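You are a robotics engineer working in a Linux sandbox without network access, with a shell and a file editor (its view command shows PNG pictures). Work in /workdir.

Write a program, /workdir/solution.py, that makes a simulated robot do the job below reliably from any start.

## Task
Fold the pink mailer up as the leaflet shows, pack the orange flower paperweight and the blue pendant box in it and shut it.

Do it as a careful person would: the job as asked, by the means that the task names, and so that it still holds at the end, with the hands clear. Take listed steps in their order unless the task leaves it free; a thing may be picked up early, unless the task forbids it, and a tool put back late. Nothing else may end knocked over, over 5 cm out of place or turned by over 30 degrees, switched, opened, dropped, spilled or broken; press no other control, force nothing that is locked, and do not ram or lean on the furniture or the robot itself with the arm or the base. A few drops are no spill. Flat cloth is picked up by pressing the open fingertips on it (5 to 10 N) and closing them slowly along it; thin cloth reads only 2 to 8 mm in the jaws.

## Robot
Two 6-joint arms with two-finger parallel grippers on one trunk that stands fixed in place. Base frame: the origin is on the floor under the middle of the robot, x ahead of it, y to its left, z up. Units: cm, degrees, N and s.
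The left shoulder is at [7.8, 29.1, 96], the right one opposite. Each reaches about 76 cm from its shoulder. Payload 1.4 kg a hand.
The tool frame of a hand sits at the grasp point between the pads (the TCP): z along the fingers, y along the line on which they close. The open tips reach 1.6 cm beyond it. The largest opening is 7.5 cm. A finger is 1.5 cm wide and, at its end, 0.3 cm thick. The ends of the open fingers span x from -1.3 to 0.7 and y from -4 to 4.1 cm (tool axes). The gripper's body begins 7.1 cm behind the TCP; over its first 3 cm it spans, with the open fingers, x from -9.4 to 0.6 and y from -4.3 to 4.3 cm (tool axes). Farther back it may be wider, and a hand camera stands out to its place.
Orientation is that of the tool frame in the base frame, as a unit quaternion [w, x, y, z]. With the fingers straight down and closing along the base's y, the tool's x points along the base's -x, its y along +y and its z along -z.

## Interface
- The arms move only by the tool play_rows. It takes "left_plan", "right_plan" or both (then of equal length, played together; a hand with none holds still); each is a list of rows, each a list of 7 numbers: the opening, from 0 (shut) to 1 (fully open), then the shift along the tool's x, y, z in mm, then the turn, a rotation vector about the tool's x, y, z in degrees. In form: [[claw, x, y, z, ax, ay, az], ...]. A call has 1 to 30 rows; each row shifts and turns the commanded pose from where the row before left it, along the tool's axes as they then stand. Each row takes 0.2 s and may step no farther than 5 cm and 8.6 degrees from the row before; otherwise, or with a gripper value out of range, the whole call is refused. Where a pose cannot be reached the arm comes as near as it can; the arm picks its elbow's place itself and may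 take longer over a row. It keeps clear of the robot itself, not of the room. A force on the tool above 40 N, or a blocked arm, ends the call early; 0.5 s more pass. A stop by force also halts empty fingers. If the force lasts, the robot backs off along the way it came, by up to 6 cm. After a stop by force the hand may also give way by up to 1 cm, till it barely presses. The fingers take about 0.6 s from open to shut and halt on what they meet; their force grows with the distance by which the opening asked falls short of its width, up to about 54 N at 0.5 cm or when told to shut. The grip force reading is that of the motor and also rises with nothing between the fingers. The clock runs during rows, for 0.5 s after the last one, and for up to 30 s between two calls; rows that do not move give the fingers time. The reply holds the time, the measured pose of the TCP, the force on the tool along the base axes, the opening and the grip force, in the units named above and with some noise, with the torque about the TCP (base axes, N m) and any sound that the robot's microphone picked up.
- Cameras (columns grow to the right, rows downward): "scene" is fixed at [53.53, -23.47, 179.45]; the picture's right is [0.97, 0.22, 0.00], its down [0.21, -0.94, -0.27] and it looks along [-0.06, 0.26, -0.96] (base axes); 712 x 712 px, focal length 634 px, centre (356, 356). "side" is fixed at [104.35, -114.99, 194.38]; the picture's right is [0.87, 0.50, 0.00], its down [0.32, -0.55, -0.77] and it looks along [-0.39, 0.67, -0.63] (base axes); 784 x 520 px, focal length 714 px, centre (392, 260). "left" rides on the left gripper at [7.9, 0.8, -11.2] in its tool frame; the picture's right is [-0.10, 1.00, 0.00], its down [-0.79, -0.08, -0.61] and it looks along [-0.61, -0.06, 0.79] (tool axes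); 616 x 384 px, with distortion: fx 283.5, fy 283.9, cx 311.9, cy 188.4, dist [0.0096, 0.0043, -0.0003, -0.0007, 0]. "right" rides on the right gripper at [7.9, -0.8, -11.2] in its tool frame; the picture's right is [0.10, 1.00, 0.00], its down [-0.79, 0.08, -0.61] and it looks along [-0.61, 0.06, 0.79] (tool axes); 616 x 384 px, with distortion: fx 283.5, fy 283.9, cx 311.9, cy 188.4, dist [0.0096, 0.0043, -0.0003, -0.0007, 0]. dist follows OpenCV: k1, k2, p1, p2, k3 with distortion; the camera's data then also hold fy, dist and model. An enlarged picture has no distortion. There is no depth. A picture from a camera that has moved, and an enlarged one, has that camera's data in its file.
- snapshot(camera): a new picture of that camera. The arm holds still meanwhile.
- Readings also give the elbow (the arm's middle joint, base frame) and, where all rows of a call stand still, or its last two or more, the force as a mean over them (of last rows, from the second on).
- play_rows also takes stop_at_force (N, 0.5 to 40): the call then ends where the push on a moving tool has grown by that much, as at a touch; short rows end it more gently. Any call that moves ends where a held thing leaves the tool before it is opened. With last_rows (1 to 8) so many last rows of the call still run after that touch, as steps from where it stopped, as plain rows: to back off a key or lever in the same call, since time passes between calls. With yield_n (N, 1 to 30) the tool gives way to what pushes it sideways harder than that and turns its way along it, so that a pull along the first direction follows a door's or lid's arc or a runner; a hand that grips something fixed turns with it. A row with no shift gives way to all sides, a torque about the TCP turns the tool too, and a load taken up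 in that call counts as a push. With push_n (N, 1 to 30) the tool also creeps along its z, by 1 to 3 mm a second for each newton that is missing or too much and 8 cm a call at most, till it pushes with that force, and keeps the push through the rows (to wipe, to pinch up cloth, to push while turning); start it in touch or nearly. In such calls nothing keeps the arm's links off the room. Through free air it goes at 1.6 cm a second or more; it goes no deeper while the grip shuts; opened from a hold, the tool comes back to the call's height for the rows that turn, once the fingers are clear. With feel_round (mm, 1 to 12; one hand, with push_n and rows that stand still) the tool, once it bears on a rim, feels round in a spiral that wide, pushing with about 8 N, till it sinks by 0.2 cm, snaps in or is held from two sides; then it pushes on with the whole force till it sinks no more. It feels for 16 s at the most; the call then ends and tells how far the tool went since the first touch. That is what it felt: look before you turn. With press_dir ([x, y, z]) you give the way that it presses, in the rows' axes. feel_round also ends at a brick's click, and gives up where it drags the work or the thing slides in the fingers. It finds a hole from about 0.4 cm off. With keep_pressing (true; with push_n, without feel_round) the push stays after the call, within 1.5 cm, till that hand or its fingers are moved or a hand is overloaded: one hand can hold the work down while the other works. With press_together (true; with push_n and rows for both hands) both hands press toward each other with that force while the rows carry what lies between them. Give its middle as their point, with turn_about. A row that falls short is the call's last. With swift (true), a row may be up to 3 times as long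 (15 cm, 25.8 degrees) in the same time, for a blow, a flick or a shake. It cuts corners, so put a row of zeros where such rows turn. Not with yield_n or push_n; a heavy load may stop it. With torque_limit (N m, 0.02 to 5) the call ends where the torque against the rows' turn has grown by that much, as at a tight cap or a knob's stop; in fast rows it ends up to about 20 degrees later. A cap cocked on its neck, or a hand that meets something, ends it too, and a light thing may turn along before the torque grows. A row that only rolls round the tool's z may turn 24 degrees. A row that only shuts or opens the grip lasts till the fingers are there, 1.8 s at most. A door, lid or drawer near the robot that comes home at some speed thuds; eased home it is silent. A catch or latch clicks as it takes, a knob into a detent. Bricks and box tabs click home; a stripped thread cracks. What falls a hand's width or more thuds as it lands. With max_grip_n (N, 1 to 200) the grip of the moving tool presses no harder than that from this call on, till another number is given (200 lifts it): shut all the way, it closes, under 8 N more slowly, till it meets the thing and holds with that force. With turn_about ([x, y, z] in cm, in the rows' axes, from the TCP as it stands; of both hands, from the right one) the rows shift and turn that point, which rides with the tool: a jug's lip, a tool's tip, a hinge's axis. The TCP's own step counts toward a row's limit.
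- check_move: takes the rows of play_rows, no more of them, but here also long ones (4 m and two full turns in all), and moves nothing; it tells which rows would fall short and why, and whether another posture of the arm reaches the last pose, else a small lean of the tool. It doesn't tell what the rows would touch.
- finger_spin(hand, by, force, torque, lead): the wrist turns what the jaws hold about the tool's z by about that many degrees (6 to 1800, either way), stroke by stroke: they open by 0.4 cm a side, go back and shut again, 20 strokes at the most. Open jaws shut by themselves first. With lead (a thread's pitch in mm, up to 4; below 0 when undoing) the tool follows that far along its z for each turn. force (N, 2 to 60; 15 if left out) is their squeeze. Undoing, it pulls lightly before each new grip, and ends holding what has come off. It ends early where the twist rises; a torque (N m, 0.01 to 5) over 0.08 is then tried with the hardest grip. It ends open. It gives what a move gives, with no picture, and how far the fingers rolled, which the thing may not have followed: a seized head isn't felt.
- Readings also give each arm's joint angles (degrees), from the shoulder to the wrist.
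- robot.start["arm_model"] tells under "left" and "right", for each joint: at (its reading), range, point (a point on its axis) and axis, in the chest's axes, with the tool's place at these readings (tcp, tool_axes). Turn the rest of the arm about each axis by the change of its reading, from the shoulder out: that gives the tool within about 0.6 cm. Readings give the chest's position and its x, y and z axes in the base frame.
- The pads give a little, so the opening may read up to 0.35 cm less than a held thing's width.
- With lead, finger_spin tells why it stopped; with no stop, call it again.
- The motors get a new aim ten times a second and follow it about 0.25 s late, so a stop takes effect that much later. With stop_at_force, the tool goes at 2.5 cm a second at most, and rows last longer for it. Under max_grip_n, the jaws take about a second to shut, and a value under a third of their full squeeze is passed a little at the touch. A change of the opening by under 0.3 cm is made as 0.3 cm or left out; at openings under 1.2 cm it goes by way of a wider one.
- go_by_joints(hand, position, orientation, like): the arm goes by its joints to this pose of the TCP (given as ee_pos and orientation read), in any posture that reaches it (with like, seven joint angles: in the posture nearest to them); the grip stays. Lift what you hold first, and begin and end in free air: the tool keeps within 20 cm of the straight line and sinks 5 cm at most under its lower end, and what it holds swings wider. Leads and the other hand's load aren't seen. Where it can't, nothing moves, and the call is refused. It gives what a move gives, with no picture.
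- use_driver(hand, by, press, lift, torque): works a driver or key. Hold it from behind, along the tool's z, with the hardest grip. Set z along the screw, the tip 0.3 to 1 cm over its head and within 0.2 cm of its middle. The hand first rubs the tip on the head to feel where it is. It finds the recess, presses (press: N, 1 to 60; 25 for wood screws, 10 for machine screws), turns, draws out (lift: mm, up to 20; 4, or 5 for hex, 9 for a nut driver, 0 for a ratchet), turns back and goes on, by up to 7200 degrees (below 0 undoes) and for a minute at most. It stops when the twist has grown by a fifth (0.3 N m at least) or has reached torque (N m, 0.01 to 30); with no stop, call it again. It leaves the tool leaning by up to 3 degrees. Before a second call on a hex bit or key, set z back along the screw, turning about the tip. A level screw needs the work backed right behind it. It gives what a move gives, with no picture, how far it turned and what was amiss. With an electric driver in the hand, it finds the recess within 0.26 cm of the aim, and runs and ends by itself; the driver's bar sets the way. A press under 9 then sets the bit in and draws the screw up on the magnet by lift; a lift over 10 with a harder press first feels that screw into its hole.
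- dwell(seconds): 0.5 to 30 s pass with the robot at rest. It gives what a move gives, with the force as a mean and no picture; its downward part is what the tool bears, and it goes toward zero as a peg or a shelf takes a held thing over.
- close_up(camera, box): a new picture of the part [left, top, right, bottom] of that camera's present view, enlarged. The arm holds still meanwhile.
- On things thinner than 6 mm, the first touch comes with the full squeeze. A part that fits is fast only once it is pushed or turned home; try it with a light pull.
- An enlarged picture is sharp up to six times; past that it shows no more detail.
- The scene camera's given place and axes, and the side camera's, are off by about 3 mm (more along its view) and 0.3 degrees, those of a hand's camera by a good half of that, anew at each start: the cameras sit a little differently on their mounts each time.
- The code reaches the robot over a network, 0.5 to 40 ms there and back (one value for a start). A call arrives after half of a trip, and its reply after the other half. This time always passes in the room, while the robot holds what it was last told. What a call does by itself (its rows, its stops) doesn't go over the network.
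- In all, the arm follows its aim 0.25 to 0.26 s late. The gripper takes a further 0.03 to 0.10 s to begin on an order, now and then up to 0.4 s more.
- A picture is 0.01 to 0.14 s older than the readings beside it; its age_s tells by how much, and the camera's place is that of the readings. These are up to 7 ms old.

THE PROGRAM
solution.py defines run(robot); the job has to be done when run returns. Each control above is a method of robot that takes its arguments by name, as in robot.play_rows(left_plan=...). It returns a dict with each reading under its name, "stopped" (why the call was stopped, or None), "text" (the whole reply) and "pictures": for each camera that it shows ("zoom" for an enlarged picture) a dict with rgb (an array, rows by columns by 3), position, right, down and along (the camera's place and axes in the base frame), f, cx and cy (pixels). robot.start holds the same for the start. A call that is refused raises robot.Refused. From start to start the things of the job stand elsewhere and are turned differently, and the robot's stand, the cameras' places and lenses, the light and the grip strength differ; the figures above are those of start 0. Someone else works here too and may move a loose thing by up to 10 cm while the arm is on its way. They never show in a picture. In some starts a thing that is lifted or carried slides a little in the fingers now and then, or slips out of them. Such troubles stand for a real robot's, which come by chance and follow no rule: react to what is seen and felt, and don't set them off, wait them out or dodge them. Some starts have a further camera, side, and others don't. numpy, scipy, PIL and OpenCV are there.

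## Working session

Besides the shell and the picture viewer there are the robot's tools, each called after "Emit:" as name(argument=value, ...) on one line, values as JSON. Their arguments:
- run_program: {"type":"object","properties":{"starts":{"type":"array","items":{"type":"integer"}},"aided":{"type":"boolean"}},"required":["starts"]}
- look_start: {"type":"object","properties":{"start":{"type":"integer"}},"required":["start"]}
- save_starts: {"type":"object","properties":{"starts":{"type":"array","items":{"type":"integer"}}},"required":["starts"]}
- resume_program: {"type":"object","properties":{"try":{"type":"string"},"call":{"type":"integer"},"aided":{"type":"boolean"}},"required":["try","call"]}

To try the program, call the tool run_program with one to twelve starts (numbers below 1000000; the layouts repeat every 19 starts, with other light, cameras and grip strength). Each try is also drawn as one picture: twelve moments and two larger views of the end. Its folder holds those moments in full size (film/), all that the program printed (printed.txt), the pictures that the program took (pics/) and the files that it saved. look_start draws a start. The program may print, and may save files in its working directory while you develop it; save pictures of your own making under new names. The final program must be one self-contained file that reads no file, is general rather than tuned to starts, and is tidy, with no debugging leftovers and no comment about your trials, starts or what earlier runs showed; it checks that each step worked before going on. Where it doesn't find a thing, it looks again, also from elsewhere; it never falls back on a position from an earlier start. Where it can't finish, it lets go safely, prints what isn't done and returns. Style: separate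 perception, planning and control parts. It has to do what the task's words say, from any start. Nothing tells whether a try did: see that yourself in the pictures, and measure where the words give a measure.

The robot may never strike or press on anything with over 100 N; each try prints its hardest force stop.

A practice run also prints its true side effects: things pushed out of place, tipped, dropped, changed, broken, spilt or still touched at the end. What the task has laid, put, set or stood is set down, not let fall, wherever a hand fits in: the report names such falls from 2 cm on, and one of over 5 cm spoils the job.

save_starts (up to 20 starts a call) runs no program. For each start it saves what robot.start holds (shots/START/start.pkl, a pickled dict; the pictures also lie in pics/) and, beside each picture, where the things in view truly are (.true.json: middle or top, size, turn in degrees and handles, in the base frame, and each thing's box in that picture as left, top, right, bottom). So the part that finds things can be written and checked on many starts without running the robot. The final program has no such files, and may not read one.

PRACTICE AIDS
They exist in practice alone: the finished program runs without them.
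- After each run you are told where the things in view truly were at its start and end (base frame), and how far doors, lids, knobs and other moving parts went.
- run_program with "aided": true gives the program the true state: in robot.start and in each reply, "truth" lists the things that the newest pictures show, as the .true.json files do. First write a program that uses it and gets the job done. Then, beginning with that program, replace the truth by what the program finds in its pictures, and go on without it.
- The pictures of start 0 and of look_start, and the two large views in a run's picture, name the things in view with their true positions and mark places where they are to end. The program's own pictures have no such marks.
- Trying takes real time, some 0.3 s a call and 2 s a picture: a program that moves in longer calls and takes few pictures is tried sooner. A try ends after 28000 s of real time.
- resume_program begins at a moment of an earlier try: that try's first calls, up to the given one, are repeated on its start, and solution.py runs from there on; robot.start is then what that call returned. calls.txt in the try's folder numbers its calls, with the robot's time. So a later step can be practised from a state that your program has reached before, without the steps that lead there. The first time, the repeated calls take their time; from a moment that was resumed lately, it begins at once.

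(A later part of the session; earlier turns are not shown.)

View /workdir/pics/m.png

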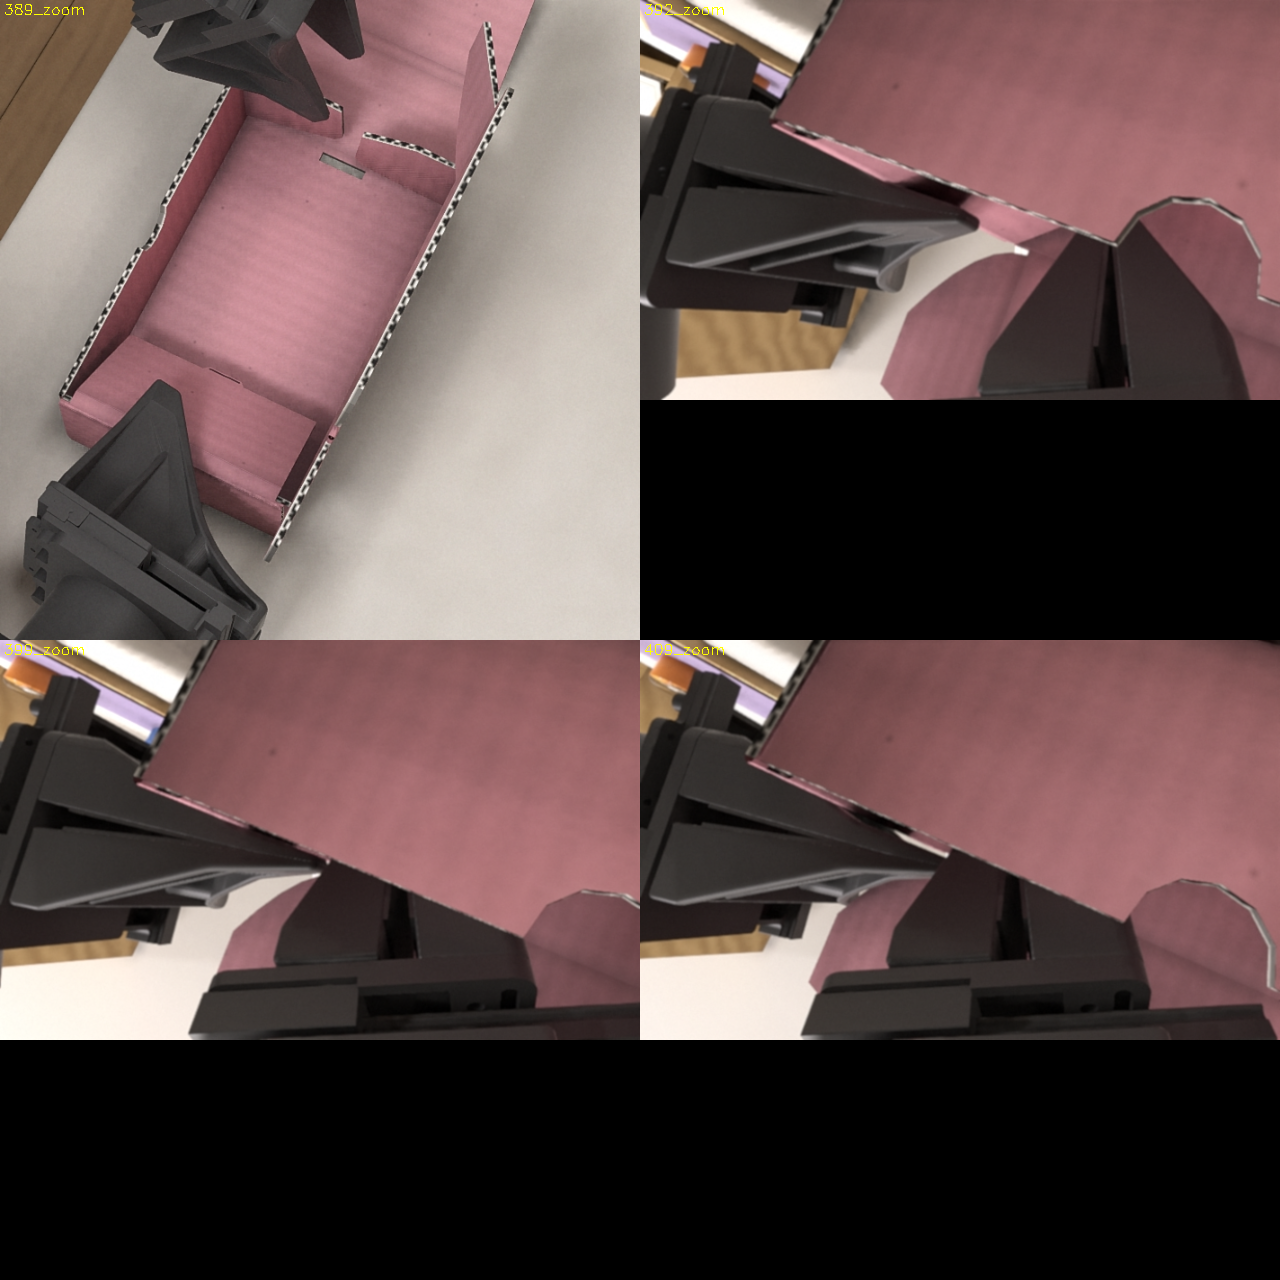

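```bash
cd /workdir && wc -l src/*.py tools/*.py && cat b2.sh
```

```text
   161 src/a_geom.py
    89 src/b_model.py
   173 src/c_plan.py
   149 src/d_ctrl.py
    15 src/dev1.py
    44 src/dev2.py
    30 src/e1.py
    23 src/e10.py
     9 src/e11.py
    20 src/e12.py
     9 src/e13.py
    27 src/e14.py
    20 src/e15.py
    10 src/e16.py
    14 src/e17.py
    10 src/e18.py
     8 src/e19.py
    25 src/e2.py
    11 src/e20.py
    11 src/e21.py
     7 src/e22.py
     9 src/e23.py
     7 src/e24.py
     5 src/e25.py
     6 src/e26.py
     4 src/e27.py
     9 src/e28.py
     4 src/e29.py
    18 src/e3.py
    22 src/e30.py
    10 src/e31.py
    28 src/e32.py
    32 src/e33.py
    39 src/e34.py
    25 src/e4.py
    24 src/e5.py
    16 src/e6.py
     8 src/e7.py
    26 src/e8.py
     6 src/e9.py
   108 src/extra1.py
    26 src/kin0.py
    46 src/lib0.py
   117 src/lib1.py
   505 src/x_lab.py
    31 tools/a1.py
    13 tools/a2.py
    11 tools/a3.py
    12 tools/a4.py
    18 tools/b1.py
    11 tools/b2.py
    15 tools/b3.py
    11 tools/mont.py
    22 tools/off.py
    19 tools/topdown.py
  2128 total
#!/bin/bash
# b2.sh exp [run mark]
( cat src/a_geom.py src/b_model.py src/c_plan.py src/d_ctrl.py src/dev2.py src/x_lab.py src/$1.py
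if [ -n "$2" ]; then echo "STATE='$(base64 -w0 runs/$2/mark_$3.pkl)'"; grep "MARK $3 " runs/$2/printed.txt >&2; else echo STATE=None; fi ) > solution.py
python3 -c "import ast;ast.parse(open('solution.py').read())"
```

```bash
cd /workdir && cat src/a_geom.py src/b_model.py
```

```text
import time

import cv2
import numpy as np
from scipy.spatial import ConvexHull
from scipy.spatial.transform import Rotation

# ============================================================================ geometry

X, Y, Z = np.eye(3)


def unit(v):
    v = np.asarray(v, float)
    return v / np.maximum(np.linalg.norm(v, axis=-1, keepdims=True), 1e-9)


def sin(deg):
    return np.sin(np.radians(deg))


def cos(deg):
    return np.cos(np.radians(deg))


def wrap(deg, period=360):
    return (deg + period / 2) % period - period / 2


def turn(axis, deg):
    """Rotation matrices about a unit axis; the angle may be an array."""
    k = np.cross(np.eye(3), axis)
    deg = np.asarray(deg, float)[..., None, None]
    return np.eye(3) + sin(deg) * k + (1 - cos(deg)) * (k @ k)


def rot_exp(vec):
    return Rotation.from_rotvec(np.radians(vec)).as_matrix()


def rot_log(R):
    return np.degrees(Rotation.from_matrix(R).as_rotvec())


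def apply(R, v):
    return (R @ np.asarray(v, float)[..., None])[..., 0]


def transpose(R):
    return np.swapaxes(R, -1, -2)


# ============================================================================ the arms

SIDE = {"left": 1, "right": -1}
OTHER = {"left": "right", "right": "left"}
JOINT_RANGE = np.array([[-148, 173], [-88, 118], [2, 175], [-88, 88], [2, 178], [-118, 118.0]])
JOINT_FRICTION = np.array([0.3, 1.05, 0.9, 0.7, 0.65, 0.6])  # dead band, degrees
JOINT_STIFFNESS = np.array([80, 80, 80, 10, 10, 10.0])  # N m per radian
UPPER_ARM, FOREARM, WRIST = np.array([0, 0, 26.4]), np.array([-6, 0, 24.5]), 7.4
TIP = np.array([-0.1, 0, 1.6])  # the middle between the fingertips, from the TCP
HAND = np.array([4.4, 0, 16.63]) + TIP  # the same point, from the wrist
FULL_GAP = 7.5
FINGERS_DOWN = np.diag([-1.0, 1, -1])


def link_frames(hand, q):
    """(origin, axes) of the upper arm, the forearm, the wrist link and the fingertips."""
    side = SIDE[hand]
    q = np.moveaxis(np.asarray(q, float), -1, 0)
    swing = turn(Z, -side * q[0])
    upper, fore, wrist = (swing @ turn(Y, a) for a in np.cumsum(q[1:4], axis=0))
    tool = wrist @ turn(X, -side * (q[4] - 90)) @ turn(Z, -side * q[5])
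    shoulder = np.array([6, 30 * side, 96]) + 2 * swing[..., 0]
    elbow = shoulder + upper @ UPPER_ARM
    knuckle = elbow + fore @ FOREARM
    centre = knuckle + WRIST * wrist[..., 2]
    return (shoulder, upper), (elbow, fore), (centre, wrist), (centre + tool @ HAND, tool)


def forward(hand, q):
    return link_frames(hand, q)[3]


def inverse(hand, tip, R):
    """Joint angles for a pose of the fingertips, and the degrees left to the nearest limit."""
    side = SIDE[hand]
    w = np.moveaxis(tip - R @ HAND - [6, 30 * side, 96], -1, 0)
    azimuth = np.degrees(np.arctan2(w[1], w[0]))
    M = turn(Z, -azimuth) @ R
    pitch = np.degrees(np.arctan2(M[..., 0, 2], M[..., 2, 2])) % 360
    yaw = np.degrees(np.arcsin(np.clip(-M[..., 1, 2], -1, 1)))
    M = turn(X, -yaw) @ turn(Y, -pitch) @ M
    roll = np.degrees(np.arctan2(M[..., 1, 0], M[..., 0, 0]))
    out, up = np.hypot(w[0], w[1]) - 2 - WRIST * sin(pitch), w[2] - WRIST * cos(pitch)
    a, b = np.linalg.norm(UPPER_ARM), np.linalg.norm(FOREARM)
    stretch = (out**2 + up**2 - a * a - b * b) / (2 * a * b)
    bend = np.degrees(np.arccos(np.clip(stretch, -1, 1)))
    lift = np.degrees(np.arctan2(out, up) - np.arctan2(b * sin(bend), a + b * cos(bend)))
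    elbow = bend + np.degrees(np.arctan2(-FOREARM[0], FOREARM[2]))
    q = np.stack([-side * azimuth, lift, elbow, pitch - lift - elbow, 90 - side * yaw, -side * roll], -1)
    spare = np.minimum(q - JOINT_RANGE[:, 0], JOINT_RANGE[:, 1] - q).min(-1)
    return q, np.minimum(spare, np.where(stretch < 1, 0.4 * bend - 4, 100 * (1 - stretch) - 4))


def jacobian(hand, q):
    """Shift (cm) and turn (degrees) of the fingertips for a degree of each joint."""
    side = SIDE[hand]
    (shoulder, upper), (elbow, fore), (centre, wrist), (tip, tool) = link_frames(hand, q)
    points = [shoulder - 2 * np.cross(upper[:, 1], Z), shoulder, elbow, elbow + fore @ FOREARM, centre, centre]
    axes = np.array([-side * Z, upper[:, 1], upper[:, 1], upper[:, 1], -side * wrist[:, 0], -side * tool[:, 2]])
    return np.r_[np.radians(np.cross(axes, tip - np.array(points))).T, axes.T]


def beads(a, b, n):
    return np.linspace(np.array(a, float), np.array(b, float), n)


# Spheres (x, y, z, radius) that fill each link, in its frame.
UPPER_BALLS = beads((0, 0, 8, 4), (0, 0, 26.4, 4.2), 4)
FORE_BALLS = np.r_[beads((-5.5, 0, 3, 3.8), (-6, 0, 20, 3.4), 5), [(-6, -1.2, 24.5, 3.6), (-6, 1.2, 24.5, 3.6)]]
WRIST_BALLS = np.array([(-4, 0, -4.5, 3.3), (-4.5, 0, 0, 3.6), (-7.3, 0, 0, 3.6), (0, 0, 0, 3.5)])
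PALM_BALLS = np.array(
    [(-4.3, 0, -12.5, 3.2), (-4.3, 0, -15.5, 3.2)]
    + [(x, y, -9.4, 1.6) for x in (-8, -4.3, -0.5) for y in (-3.5, 0, 3.5)]
    + [(1, 0, -13.7, 1), (3.4, 0, -13.7, 1), (5.8, 0, -13.7, 1), (8.8, 0, -13.7, 2.4)]
)
FINGER_BALLS = np.array(
    [(0, 0.2, -0.4, 0.35), (0.3, 0.25, -1.3, 0.35), (-0.7, 0.25, -1.3, 0.35), (0.2, 0.35, -2.5, 0.45),
     (-1.6, 0.35, -2.5, 0.45), (0.1, 0.55, -4, 0.6), (-1.3, 0.55, -4, 0.6), (-2.6, 0.5, -4, 0.55),
     (-0.2, 0.9, -5.7, 0.9), (-2.2, 0.9, -5.7, 0.9), (-4.2, 0.7, -5.9, 0.8), (-0.5, 1.2, -7.5, 1.2),
     (-3.2, 1.2, -7.5, 1.2), (-5.8, 0.9, -7.6, 0.9), (-8.4, 0.8, -8.2, 0.9)]
)
RADII = np.concatenate([b[:, 3] for b in (UPPER_BALLS, FORE_BALLS, WRIST_BALLS, PALM_BALLS, FINGER_BALLS, FINGER_BALLS)])
FROM_TIP = np.r_[np.full(len(RADII) - 2 * len(FINGER_BALLS), 12.0), -FINGER_BALLS[:, 2], -FINGER_BALLS[:, 2]]


def arm_balls(hand, q, gap):
    """Centres of the spheres that fill an arm, for any number of postures."""
    upper, fore, wrist, tool = link_frames(hand, q)
    finger = FINGER_BALLS[:, :3] + np.asarray(gap, float)[..., None, None] / 2 * Y
    parts = ((upper, UPPER_BALLS), (fore, FORE_BALLS), (wrist, WRIST_BALLS), (tool, PALM_BALLS),
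             (tool, finger), (tool, finger * [1, -1, 1]))
    return np.concatenate([p[..., None, :] + balls[..., :3] @ transpose(R) for (p, R), balls in parts], -2)


class Block:
    """A box-shaped obstacle, given by its corners in a frame."""

    def __init__(self, low, high, origin=(0, 0, 0), axes=np.eye(3)):
        low, high = np.array(low, float), np.array(high, float)
        self.axes, self.half = axes, (high - low) / 2
        self.centre = origin + axes @ (low + high) / 2

    def distance(self, points):
        d = np.abs((points - self.centre) @ self.axes) - self.half
        return np.linalg.norm(np.maximum(d, 0), axis=-1) + np.minimum(d.max(-1), 0)


BEAM = Block((-7.5, -43, 79.8), (16.4, 43, 85.8))
MAST = Block((-7, -5, 85), (3, 5, 160))


# ============================================================================ the mailer

TABLE = 74.0
CARD = 0.3  # thickness
HALF_DEPTH, EAR_U, WALL_U, TOP_U, INNER_U, WING_U = 5.15, 8.49, 8.83, 14.12, 14.81, 7.7
LID_V, TUCK_V = 10.46, 20.42


def blank_panels():
    """name: (parent, point on the crease, way out from it, outline); u to the right, v to the lid."""

    def both(half):
        return half + [(-u, v) for u, v in half[::-1]]

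    ear = [(8.5, 5.5), (12.83, 5.5), (13.22, 5.92), (13.22, 8.67), (10.8, 10.07), (8.5, 10.25)]
    front = both([(0.3, -9.35), (0.78, -9.64), (1.07, -10.37), (8.5, -10.37), (8.5, -5.15)])
    tuck = both([(7.24, 20.42), (7.24, 22.86), (7.07, 23.7), (6.6, 24.42), (5.88, 24.89), (5.04, 25.06)])
    panels = {
        "base": (None, (0, 0), (0, 0), both([(8.83, -5.15), (8.83, 5.15)])),
        "front wall": ("base", (0, -HALF_DEPTH), (0, -1), front),
        "back wall": ("base", (0, HALF_DEPTH), (0, 1), both([(8.5, 5.15), (8.5, 10.46)])),
        "lid": ("back wall", (0, LID_V), (0, 1), both([(7.74, 10.46), (7.74, 20.42)])),
        "tuck flap": ("lid", (0, TUCK_V), (0, 1), tuck),
    }
    for side, s in (("right", 1), ("left", -1)):
        for name, parent, crease, outline in (
            ("front ear", "front wall", EAR_U, [(u, -v) for u, v in ear[::-1]]),
            ("back ear", "back wall", EAR_U, ear),
            ("outer wall", "base", WALL_U, [(8.83, -5.15), (9.4, -5.28), (14.12, -5.28), (14.12, 5.28), (9.4, 5.28), (8.83, 5.15)]),
            ("wall top", side + " outer wall", TOP_U, [(14.12, -4.9), (14.81, -4.87), (14.81, 4.87), (14.12, 4.9)]),
            ("inner wall", side + " wall top", INNER_U, [(14.81, -4.87), (19.88, -4.56), (19.88, 4.56), (14.81, 4.87)]),
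            ("lid wing", "lid", WING_U, [(7.74, 10.7), (8.5, 10.85), (9.15, 11.2), (9.85, 11.8), (10.6, 12.6), (12.08, 14.96), (12.08, 18.2), (7.74, 19.75)]),
        ):
            panels[f"{side} {name}"] = (parent, (s * crease, 0), (s, 0), [(s * u, v) for u, v in outline[::s]])
    flat = lambda points: np.pad(np.array(points, float), [(0, 0)] * (np.ndim(points) - 1) + [(0, 1)])
    return {name: (parent, flat(at), flat(way), flat(outline)) for name, (parent, at, way, outline) in panels.items()}


PANELS = blank_panels()
PANEL_SIDES = {name: ConvexHull(panel[3][:, :2]).equations for name, panel in PANELS.items()}


class Mailer:
    """Where the mailer lies and how far each crease is folded."""

    def __init__(self, xy, yaw, folds=()):
        self.origin, self.yaw = np.array([xy[0], xy[1], TABLE]), yaw
        self.axes = turn(Z, yaw)
        self.folds = {name: 0.0 for name in PANELS}
        self.folds.update(folds)

    def folded(self, changes):
        return Mailer(self.origin, self.yaw, {**self.folds, **changes})

    def at(self, u, v, height=0.0):
        return self.origin + self.axes @ [u, v, height]

    def way(self, u, v, up=0.0):
        return self.axes @ [u, v, up]

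    def frames(self):
        """For each panel the (origin, axes) that take a point of the flat blank to its place."""
        frames = {"base": (self.origin + CARD / 2 * Z, self.axes)}
        for name, (parent, crease, way, _) in PANELS.items():
            if parent:
                origin, axes = frames[parent]
                fold = turn(np.cross(way, Z), self.folds[name])
                frames[name] = (origin + axes @ (crease - fold @ crease), axes @ fold)
        return frames

    def on(self, panel, u, v, inward=0.0):
        """The place of a panel's point, which is given as on the flat blank."""
        origin, axes = self.frames()[panel]
        return origin + axes @ [u, v, inward]

    def facing(self, panel):
        """The way that a panel's inner face looks."""
        return self.frames()[panel][1][:, 2]

    def distances(self, points):
        """For each panel, how far points are from it."""
        distances = {}
        for name, (origin, axes) in self.frames().items():
            local = (points - origin) @ axes
            beside = (local[..., :2] @ PANEL_SIDES[name][:, :2].T + PANEL_SIDES[name][:, 2]).max(-1)
            distances[name] = np.hypot(np.maximum(beside, 0), local[..., 2]) - CARD / 2
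        return distances
```

```bash
cd /workdir && cat src/c_plan.py src/d_ctrl.py src/dev2.py
```

```text
# ============================================================================ planning

REST = np.array([0, -12, 82, 80, 90, 0.0])  # joint angles of an arm that is out of the way
NO_LOAD = np.zeros(6)


class Stuck(Exception):
    """A step can't be planned or didn't work."""


def hand_attitudes():
    leans = [np.eye(3)]
    for tilt in range(8, 73, 8):
        count = 4 * max(2, round(tilt / 8 + 0.6))
        leans += [turn(np.array([cos(a), sin(a), 0]), tilt) for a in np.arange(count) * 360 / count]
    return np.array([lean @ turn(Z, roll) @ FINGERS_DOWN for lean in leans for roll in range(0, 360, 30)])


ATTITUDES = hand_attitudes()


def tip_reach(R, way, gap=0.0):
    """How far the fingertips' ends stand out from their middle along a way."""
    along = np.abs(way @ R)
    return 0.55 * along[..., 0] + (0.22 + gap / 2) * along[..., 1]


class Scene:
    """What the arms have to keep clear of."""

    def __init__(self, mailer, things):
        self.mailer, self.things = mailer, things

    def clearance(self, balls, mailer=None, touching=(), other=None):
        """Spare room of arm postures, in cm beyond what is needed."""
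        room = np.minimum(BEAM.distance(balls), MAST.distance(balls)) - RADII - 2
        room[..., :2] = 9
        near_tip = np.minimum(0.12 * FROM_TIP, 1)
        for name, block in self.things.items():
            gaps = block.distance(balls) - RADII - near_tip
            room = np.minimum(room, np.where(FROM_TIP < 8, 9, gaps) if name in touching else gaps)
        gaps = balls[..., 2] - TABLE
        for name, distance in (mailer or self.mailer).distances(balls).items():
            gaps = np.minimum(gaps, np.where(FROM_TIP < 7, 9, distance) if name in touching else distance)
        gaps = (gaps - RADII) / np.maximum(near_tip, 0.3) - 0.6
        room = np.minimum(room, np.where(FROM_TIP < (2 if touching else 0), 9, gaps)).min(-1)
        return room if other is None else np.minimum(room, arm_clearance(balls, other))


def arm_clearance(balls, other):
    """Spare room between postures of one arm and one or more of the other."""
    other = other.reshape(-1, 3)
    radii = np.resize(RADII, len(other))
    squares = (balls**2).sum(-1)[..., None] + (other**2).sum(-1) - 2 * balls @ other.T
    return ((np.sqrt(np.maximum(squares, 0)) - radii).min(-1) - RADII).min(-1) - 1.3


def tightness(room):
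    return np.where(room < 0, 40 - 20 * room, 0) + 1.5 * np.maximum(2 - room, 0) ** 2


class Station:
    """A place that the fingertips have to pass, with what is asked of the hand there.

    place and liking are functions of the hand's attitudes; liking is a cost, about 1 for a fair one.
    """

    def __init__(self, place, liking, gap=0.0, mailer=None, touching=(), load=NO_LOAD, steady=1.0, turned=np.eye(3), attitudes=None):
        self.place = place if callable(place) else lambda R: np.broadcast_to(place, R.shape[:-1])
        self.liking, self.gap, self.mailer, self.touching, self.steady = liking, gap, mailer, touching, steady
        self.load, self.turned, self.attitudes = np.r_[load, 0, 0, 0][:6], turned, attitudes


class Course:
    """The attitudes in which one hand can pass a row of stations."""

    def __init__(self, scene, hand, stations, attitudes=None, keep=420):
        self.hand, self.stations, self.options = hand, stations, []
        usual = scene.mailer.axes @ ATTITUDES if attitudes is None else attitudes
        for station in stations:
            attitudes = usual if station.attitudes is None else station.attitudes
            R = station.turned @ attitudes
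            tips = station.place(R)
            q, spare = inverse(hand, tips, R)
            cost = station.liking(R) + tightness((spare - 7) / 5)
            best = np.argsort(cost)[:keep]
            best = best[cost[best] <= max(35, cost.min())]
            balls = arm_balls(hand, q[best], station.gap)
            cost = cost[best] + tightness(scene.clearance(balls, station.mailer, station.touching))
            self.options.append((cost, q[best], tips[best], attitudes[best], balls))

    def best(self, other=None, start=None):
        """(cost, poses, spheres) of the best way through, past the other arm's spheres."""
        total, trail, before = None, [], None
        for station, (cost, q, _, R, balls) in zip(self.stations, self.options):
            if other is not None:
                cost = cost + tightness(arm_clearance(balls, other))
            if total is None:
                total = cost if start is None else cost + np.abs(q - start).max(1) / 120
            else:
                swing = np.degrees(np.arccos(np.clip((np.einsum("aij,bij->ab", R, before[1]) - 1) / 2, -1, 1)))
                jump = np.abs(q[:, None] - before[0]).max(-1)
                step = total + station.steady * (swing / 25 + (swing / 22) ** 2) + 50 * (jump > 70)
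                trail.append(step.argmin(1))
                total = cost + step.min(1)
            before = q, R
        picks = [total.argmin()]
        for back in trail[::-1]:
            picks.insert(0, back[picks[0]])
        chosen = [[part[k] for part in option] for option, k in zip(self.options, picks)]
        poses = [Pose(c[2], s.turned @ c[3], s.gap, s.load) for c, s in zip(chosen, self.stations)]
        return total.min(), poses, np.array([c[4] for c in chosen])


class Pose:
    """An aim for one hand: fingertips, attitude, opening and the push (N, N cm) to exert."""

    def __init__(self, tip, R, gap, load=NO_LOAD):
        self.tip, self.R, self.gap, self.load = np.array(tip, float), R, gap, np.r_[load, 0, 0, 0][:6]

    def but(self, shift=0.0, gap=None, load=None):
        return Pose(self.tip + shift, self.R, self.gap if gap is None else gap, self.load if load is None else load)


def plan_transit(scene, hand, start, goal, gap, other):
    """Joint angles that lead an arm from one posture to another through free air."""
    nodes = [start, goal, REST]
    for end in (start, goal):
        tip, R = forward(hand, end)
        home = unit((forward(hand, REST)[0] - tip) * [1, 1, 0])
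        for shift in (4 * Z, 10 * Z, 18 * Z, -6 * R[:, 2], 6 * home + 3 * Z, 10 * home + 12 * Z, 5 * X + 6 * Z):
            nodes.append(inverse(hand, tip + shift, R)[0])
    chance = np.random.default_rng(0)
    mix = chance.dirichlet([1, 1, 0.7], 90) @ np.array(nodes[:3])
    nodes = np.r_[nodes, mix + chance.normal(0, [12, 14, 14, 18, 18, 25], mix.shape)]
    room = lambda q: scene.clearance(arm_balls(hand, q, gap), other=other)
    spare = room(nodes)
    usable = (spare > 1) & (nodes > JOINT_RANGE[:, 0] + 6).all(1) & (nodes < JOINT_RANGE[:, 1] - 6).all(1) & (nodes[:, 2] > 30)
    usable[:2] = True
    nodes, spare = nodes[usable], spare[usable]
    length = (np.abs(nodes[:, None] - nodes) * [1.5, 1.5, 1.5, 1, 1, 0.8]).max(-1) + 8
    checked = set()
    for _ in range(250):
        route = shortest_route(length)
        if route is None:
            break
        for a, b in zip(route, route[1:]):
            if (a, b) not in checked:
                checked.add((a, b))
                share = np.linspace(0, 1, int(length[a, b] / 3) + 2)
                ramp = share * length[a, b] / 15
                need = np.minimum(np.minimum(spare[a] - 0.2 + ramp, spare[b] - 0.2 + ramp[::-1]), 1)
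                if (room(nodes[a] + share[:, None] * (nodes[b] - nodes[a])) < need).any():
                    length[a, b] = length[b, a] = np.inf
                    break
        else:
            return nodes[route[1:]]
    raise Stuck(f"no free way for the {hand} arm")


def shortest_route(length):
    """The shortest way from node 0 to node 1 of a graph, or None."""
    total, back = length[0].copy(), np.zeros(len(length), int)
    for _ in range(5):
        step = total[:, None] + length
        better = step.min(0) < total
        back, total = np.where(better, step.argmin(0), back), np.minimum(total, step.min(0))
    route = [1]
    while route[0]:
        route.insert(0, back[route[0]])
    return route if np.isfinite(total[1]) else None


# ============================================================================ control


class Arm:
    """Turns aims into rows, making up for the joints' offsets, friction and give."""

    def __init__(self, hand, reading):
        self.hand, self.offset, self.rub = hand, np.zeros(6), np.zeros(6)
        self.read(reading)
        self.restart(self.gap)

    def read(self, reading):
        R = Rotation.from_quat(np.roll(reading[self.hand + "_orientation"], -1)).as_matrix()
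        self.read_pose = reading[self.hand + "_ee_pos"] + R @ TIP, R
        self.read_joints = inverse(self.hand, *self.read_pose)[0]
        self.gap = reading[self.hand + "_finger_gap"]
        self.grip = reading[self.hand + "_gripper_force"]
        self.force = np.array(reading[self.hand + "_ft_force"])

    def restart(self, gap):
        """The command has become the measured pose."""
        self.command = self.read_pose
        self.aim = Pose(*self.pose, gap)

    @property
    def joints(self):
        return self.read_joints + self.offset

    @property
    def pose(self):
        return forward(self.hand, self.joints)

    @property
    def tip(self):
        return self.pose[0]

    @property
    def aim_joints(self):
        return inverse(self.hand, self.aim.tip, self.aim.R)[0]

    def balls(self):
        return arm_balls(self.hand, self.aim_joints, self.aim.gap)

    def rows_to_joints(self, q, gap):
        tip, R = forward(self.hand, q)
        rows = []
        while True:
            now, axes = self.command
            shift = axes.T @ ((tip - R @ TIP) - (now - axes @ TIP))
            twist = rot_log(axes.T @ R)
            share = 1 / max(np.linalg.norm(shift) / 4.95, np.linalg.norm(twist) / 8.5, 1)
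            turned = axes @ rot_exp(twist * share)
            self.command = now - axes @ TIP + axes @ shift * share + turned @ TIP, turned
            rows.append([float(x) for x in (np.clip(gap / FULL_GAP, 0, 1), *shift * share * 10, *twist * share)])
            if share == 1:
                return rows

    def deflection(self, pose):
        """Joint angles of a pose, and by how much its load bends the joints."""
        q = inverse(self.hand, pose.tip, pose.R)[0]
        torque = jacobian(self.hand, q).T @ np.r_[np.degrees(pose.load[:3]), pose.load[3:]] / 100
        return q, np.degrees(torque / JOINT_STIFFNESS)

    def rows_to(self, pose):
        (q, bend), (q_before, bend_before) = self.deflection(pose), self.deflection(self.aim)
        self.rub = np.clip(self.rub + (q - q_before + 0.3 * (bend - bend_before)) / 0.12, -1, 1)
        self.aim = pose
        return self.rows_to_joints(q - self.offset + JOINT_FRICTION * self.rub + bend, pose.gap)

    def rows_along(self, poses, step=3.0, swing=6.0):
        rows = []
        for pose in poses:
            a = self.aim
            twist = rot_log(a.R.T @ pose.R)
            count = max(np.linalg.norm(pose.tip - a.tip) / step, np.linalg.norm(twist) / swing, np.linalg.norm((pose.load - a.load)[:3]) / 4, 1)
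            for t in np.linspace(0, 1, int(np.ceil(count - 1e-6)) + 1)[1:]:
                rows += self.rows_to(Pose(a.tip + t * (pose.tip - a.tip), a.R @ rot_exp(t * twist), pose.gap, a.load + t * (pose.load - a.load)))
        return rows

    def rows_through(self, postures, gap):
        rows = []
        for q in postures:
            start = self.aim_joints
            tips, R = forward(self.hand, np.linspace(start, q, 9))
            travel = np.linalg.norm(np.diff(tips, axis=0), axis=1).max() / 4.2
            swing = np.linalg.norm(rot_log(transpose(R[:-1]) @ R[1:]), axis=1).max() / 7.6
            for between in np.linspace(start, q, int(8 * max(travel, swing)) + 2)[1:]:
                rows += self.rows_to(Pose(*forward(self.hand, between), gap))
        return rows

    def rows_to_trim(self):
        """A nudge that takes each joint the last bit through its friction."""
        error = self.aim_joints - self.joints
        command, way = inverse(self.hand, *self.command)[0], np.sign(error)
        held = np.maximum((command - self.read_joints) * way, 0.7 * JOINT_FRICTION)
        off = np.abs(error) > [0.08, 0.1, 0.1, 0.2, 0.2, 0.5]
        self.rub = np.where(off, way, self.rub)
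        return self.rows_to_joints(np.where(off, self.read_joints + error + way * held, command), self.aim.gap)


class Body:
    """Both arms, and the calls that move them."""

    def __init__(self, robot):
        self.robot, self.reading = robot, robot.start
        self.arms = {hand: Arm(hand, robot.start) for hand in SIDE}

    def note(self, reading):
        self.reading = reading
        for arm in self.arms.values():
            if arm.hand + "_ee_pos" in reading:
                arm.read(reading)
        return reading

    def play(self, plans, **options):
        """Plays rows; tells whether they ran to their end."""
        count = max(map(len, plans.values()))
        plans = {hand: rows + [[rows[-1][0], 0, 0, 0, 0, 0, 0]] * (count - len(rows)) for hand, rows in plans.items()}
        for first in range(0, count, 30):
            reply = self.note(self.robot.play_rows(**{hand + "_plan": rows[first:first + 30] for hand, rows in plans.items()}, **options))
            if reply["stopped"] or "out of reach" in reply["text"]:
                for hand in plans:
                    self.arms[hand].restart(self.arms[hand].aim.gap)
                return False
        return True

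    def move(self, hand, poses, step=3.0, swing=6.0, **options):
        return self.play({hand: self.arms[hand].rows_along(poses, step, swing)}, **options)

    def trim(self, hand, tolerance=0.12, tries=2):
        arm = self.arms[hand]
        for _ in range(tries):
            if np.linalg.norm(arm.tip - arm.aim.tip) > tolerance:
                self.play({hand: arm.rows_to_trim()})

    def travel(self, scene, hand, pose):
        """Takes a hand through free air to a pose."""
        arm = self.arms[hand]
        goal = inverse(hand, pose.tip, pose.R)[0]
        way = plan_transit(scene, hand, arm.aim_joints, goal, max(pose.gap, min(arm.gap, 3)), self.arms[OTHER[hand]].balls())
        return self.play({hand: arm.rows_through(way, pose.gap)})

    def rest(self, scene, hand):
        return self.travel(scene, hand, Pose(*forward(hand, REST), self.arms[hand].aim.gap))

    def wait(self, seconds):
        self.note(self.robot.dwell(seconds=seconds))

import base64, zlib, pickle, sys, io
np.set_printoptions(precision=2,suppress=True,linewidth=200)
class Counted:
    def __init__(s,robot,n=0,T=None): s.robot=robot; s.n=n; s.start=robot.start; s.Refused=robot.Refused; s.T=T or {}; s.take(robot.start); s.t=0
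    def take(s,r):
        for t in r.get('truth',[]): s.T[t['name'].replace('pink mailer ','')]=t
        s.t=r.get('time_s',0)
    def __getattr__(s,name):
        def call(**kw):
            s.n+=1; r=getattr(s.robot,name)(**kw); s.take(r)
            if name in('play_rows','dwell','go_by_joints'):
                ex=[l[:200] for l in r['text'].split('\n') if not l.startswith(('left_','right_','chest','time_s','left joints','right joints','stops so far'))]
                if ex: print('TEXT',s.n,ex)
            return r
        return call
class Pk(pickle.Pickler):
    def persistent_id(s,o): return 'robot' if isinstance(o,Counted) else None
    def reducer_override(s,o):
        if isinstance(o,np.ndarray) and o.size>30000: return np.zeros,(o.shape,o.dtype)
        if type(o).__name__ in globals() and type(o) is globals()[type(o).__name__] and hasattr(o,'__dict__') and type(o).__module__==Pk.__module__: return getattr,(Ref(type(o).__name__),'obj'),o.__dict__
        return NotImplemented
class Ref:
    def __init__(s,n): s.n=n
def _dump(o):
    class P(Pk):
        def persistent_id(s,o): return 'robot' if isinstance(o,Counted) else ('new',o.n) if isinstance(o,Ref) else None
    f=io.BytesIO(); P(f).dump(o); return f.getvalue()
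def _load(data,robot):
    class H: pass
    class U(pickle.Unpickler):
        def persistent_load(s,k):
            if k=='robot': return robot
            h=H(); h.obj=object.__new__(globals()[k[1]]); return h
    return U(io.BytesIO(data)).load()
def mark(job,name):
    r=job.body.robot; job.body.reading=None
    open(f'mark_{name}.pkl','wb').write(zlib.compress(pickle.dumps((r.n,r.T,_dump(job))))); print('MARK',name,'call',r.n,'t',r.t)
def restore(robot):
    n,T,d=pickle.loads(zlib.decompress(base64.b64decode(STATE))); return _load(d,Counted(robot,n,T))
def true_mailer(r):
    m=r.T['pink mailer']; return Mailer(m['centre'],m['yaw'],{k:t['now'] for k,t in r.T.items() if 'now' in t})
SHORT=lambda k:''.join(w[0].upper() for w in k.split())
def short(f): return ' '.join(f'{SHORT(k)}={v:.0f}' for k,v in f.items() if abs(v)>.9)
```

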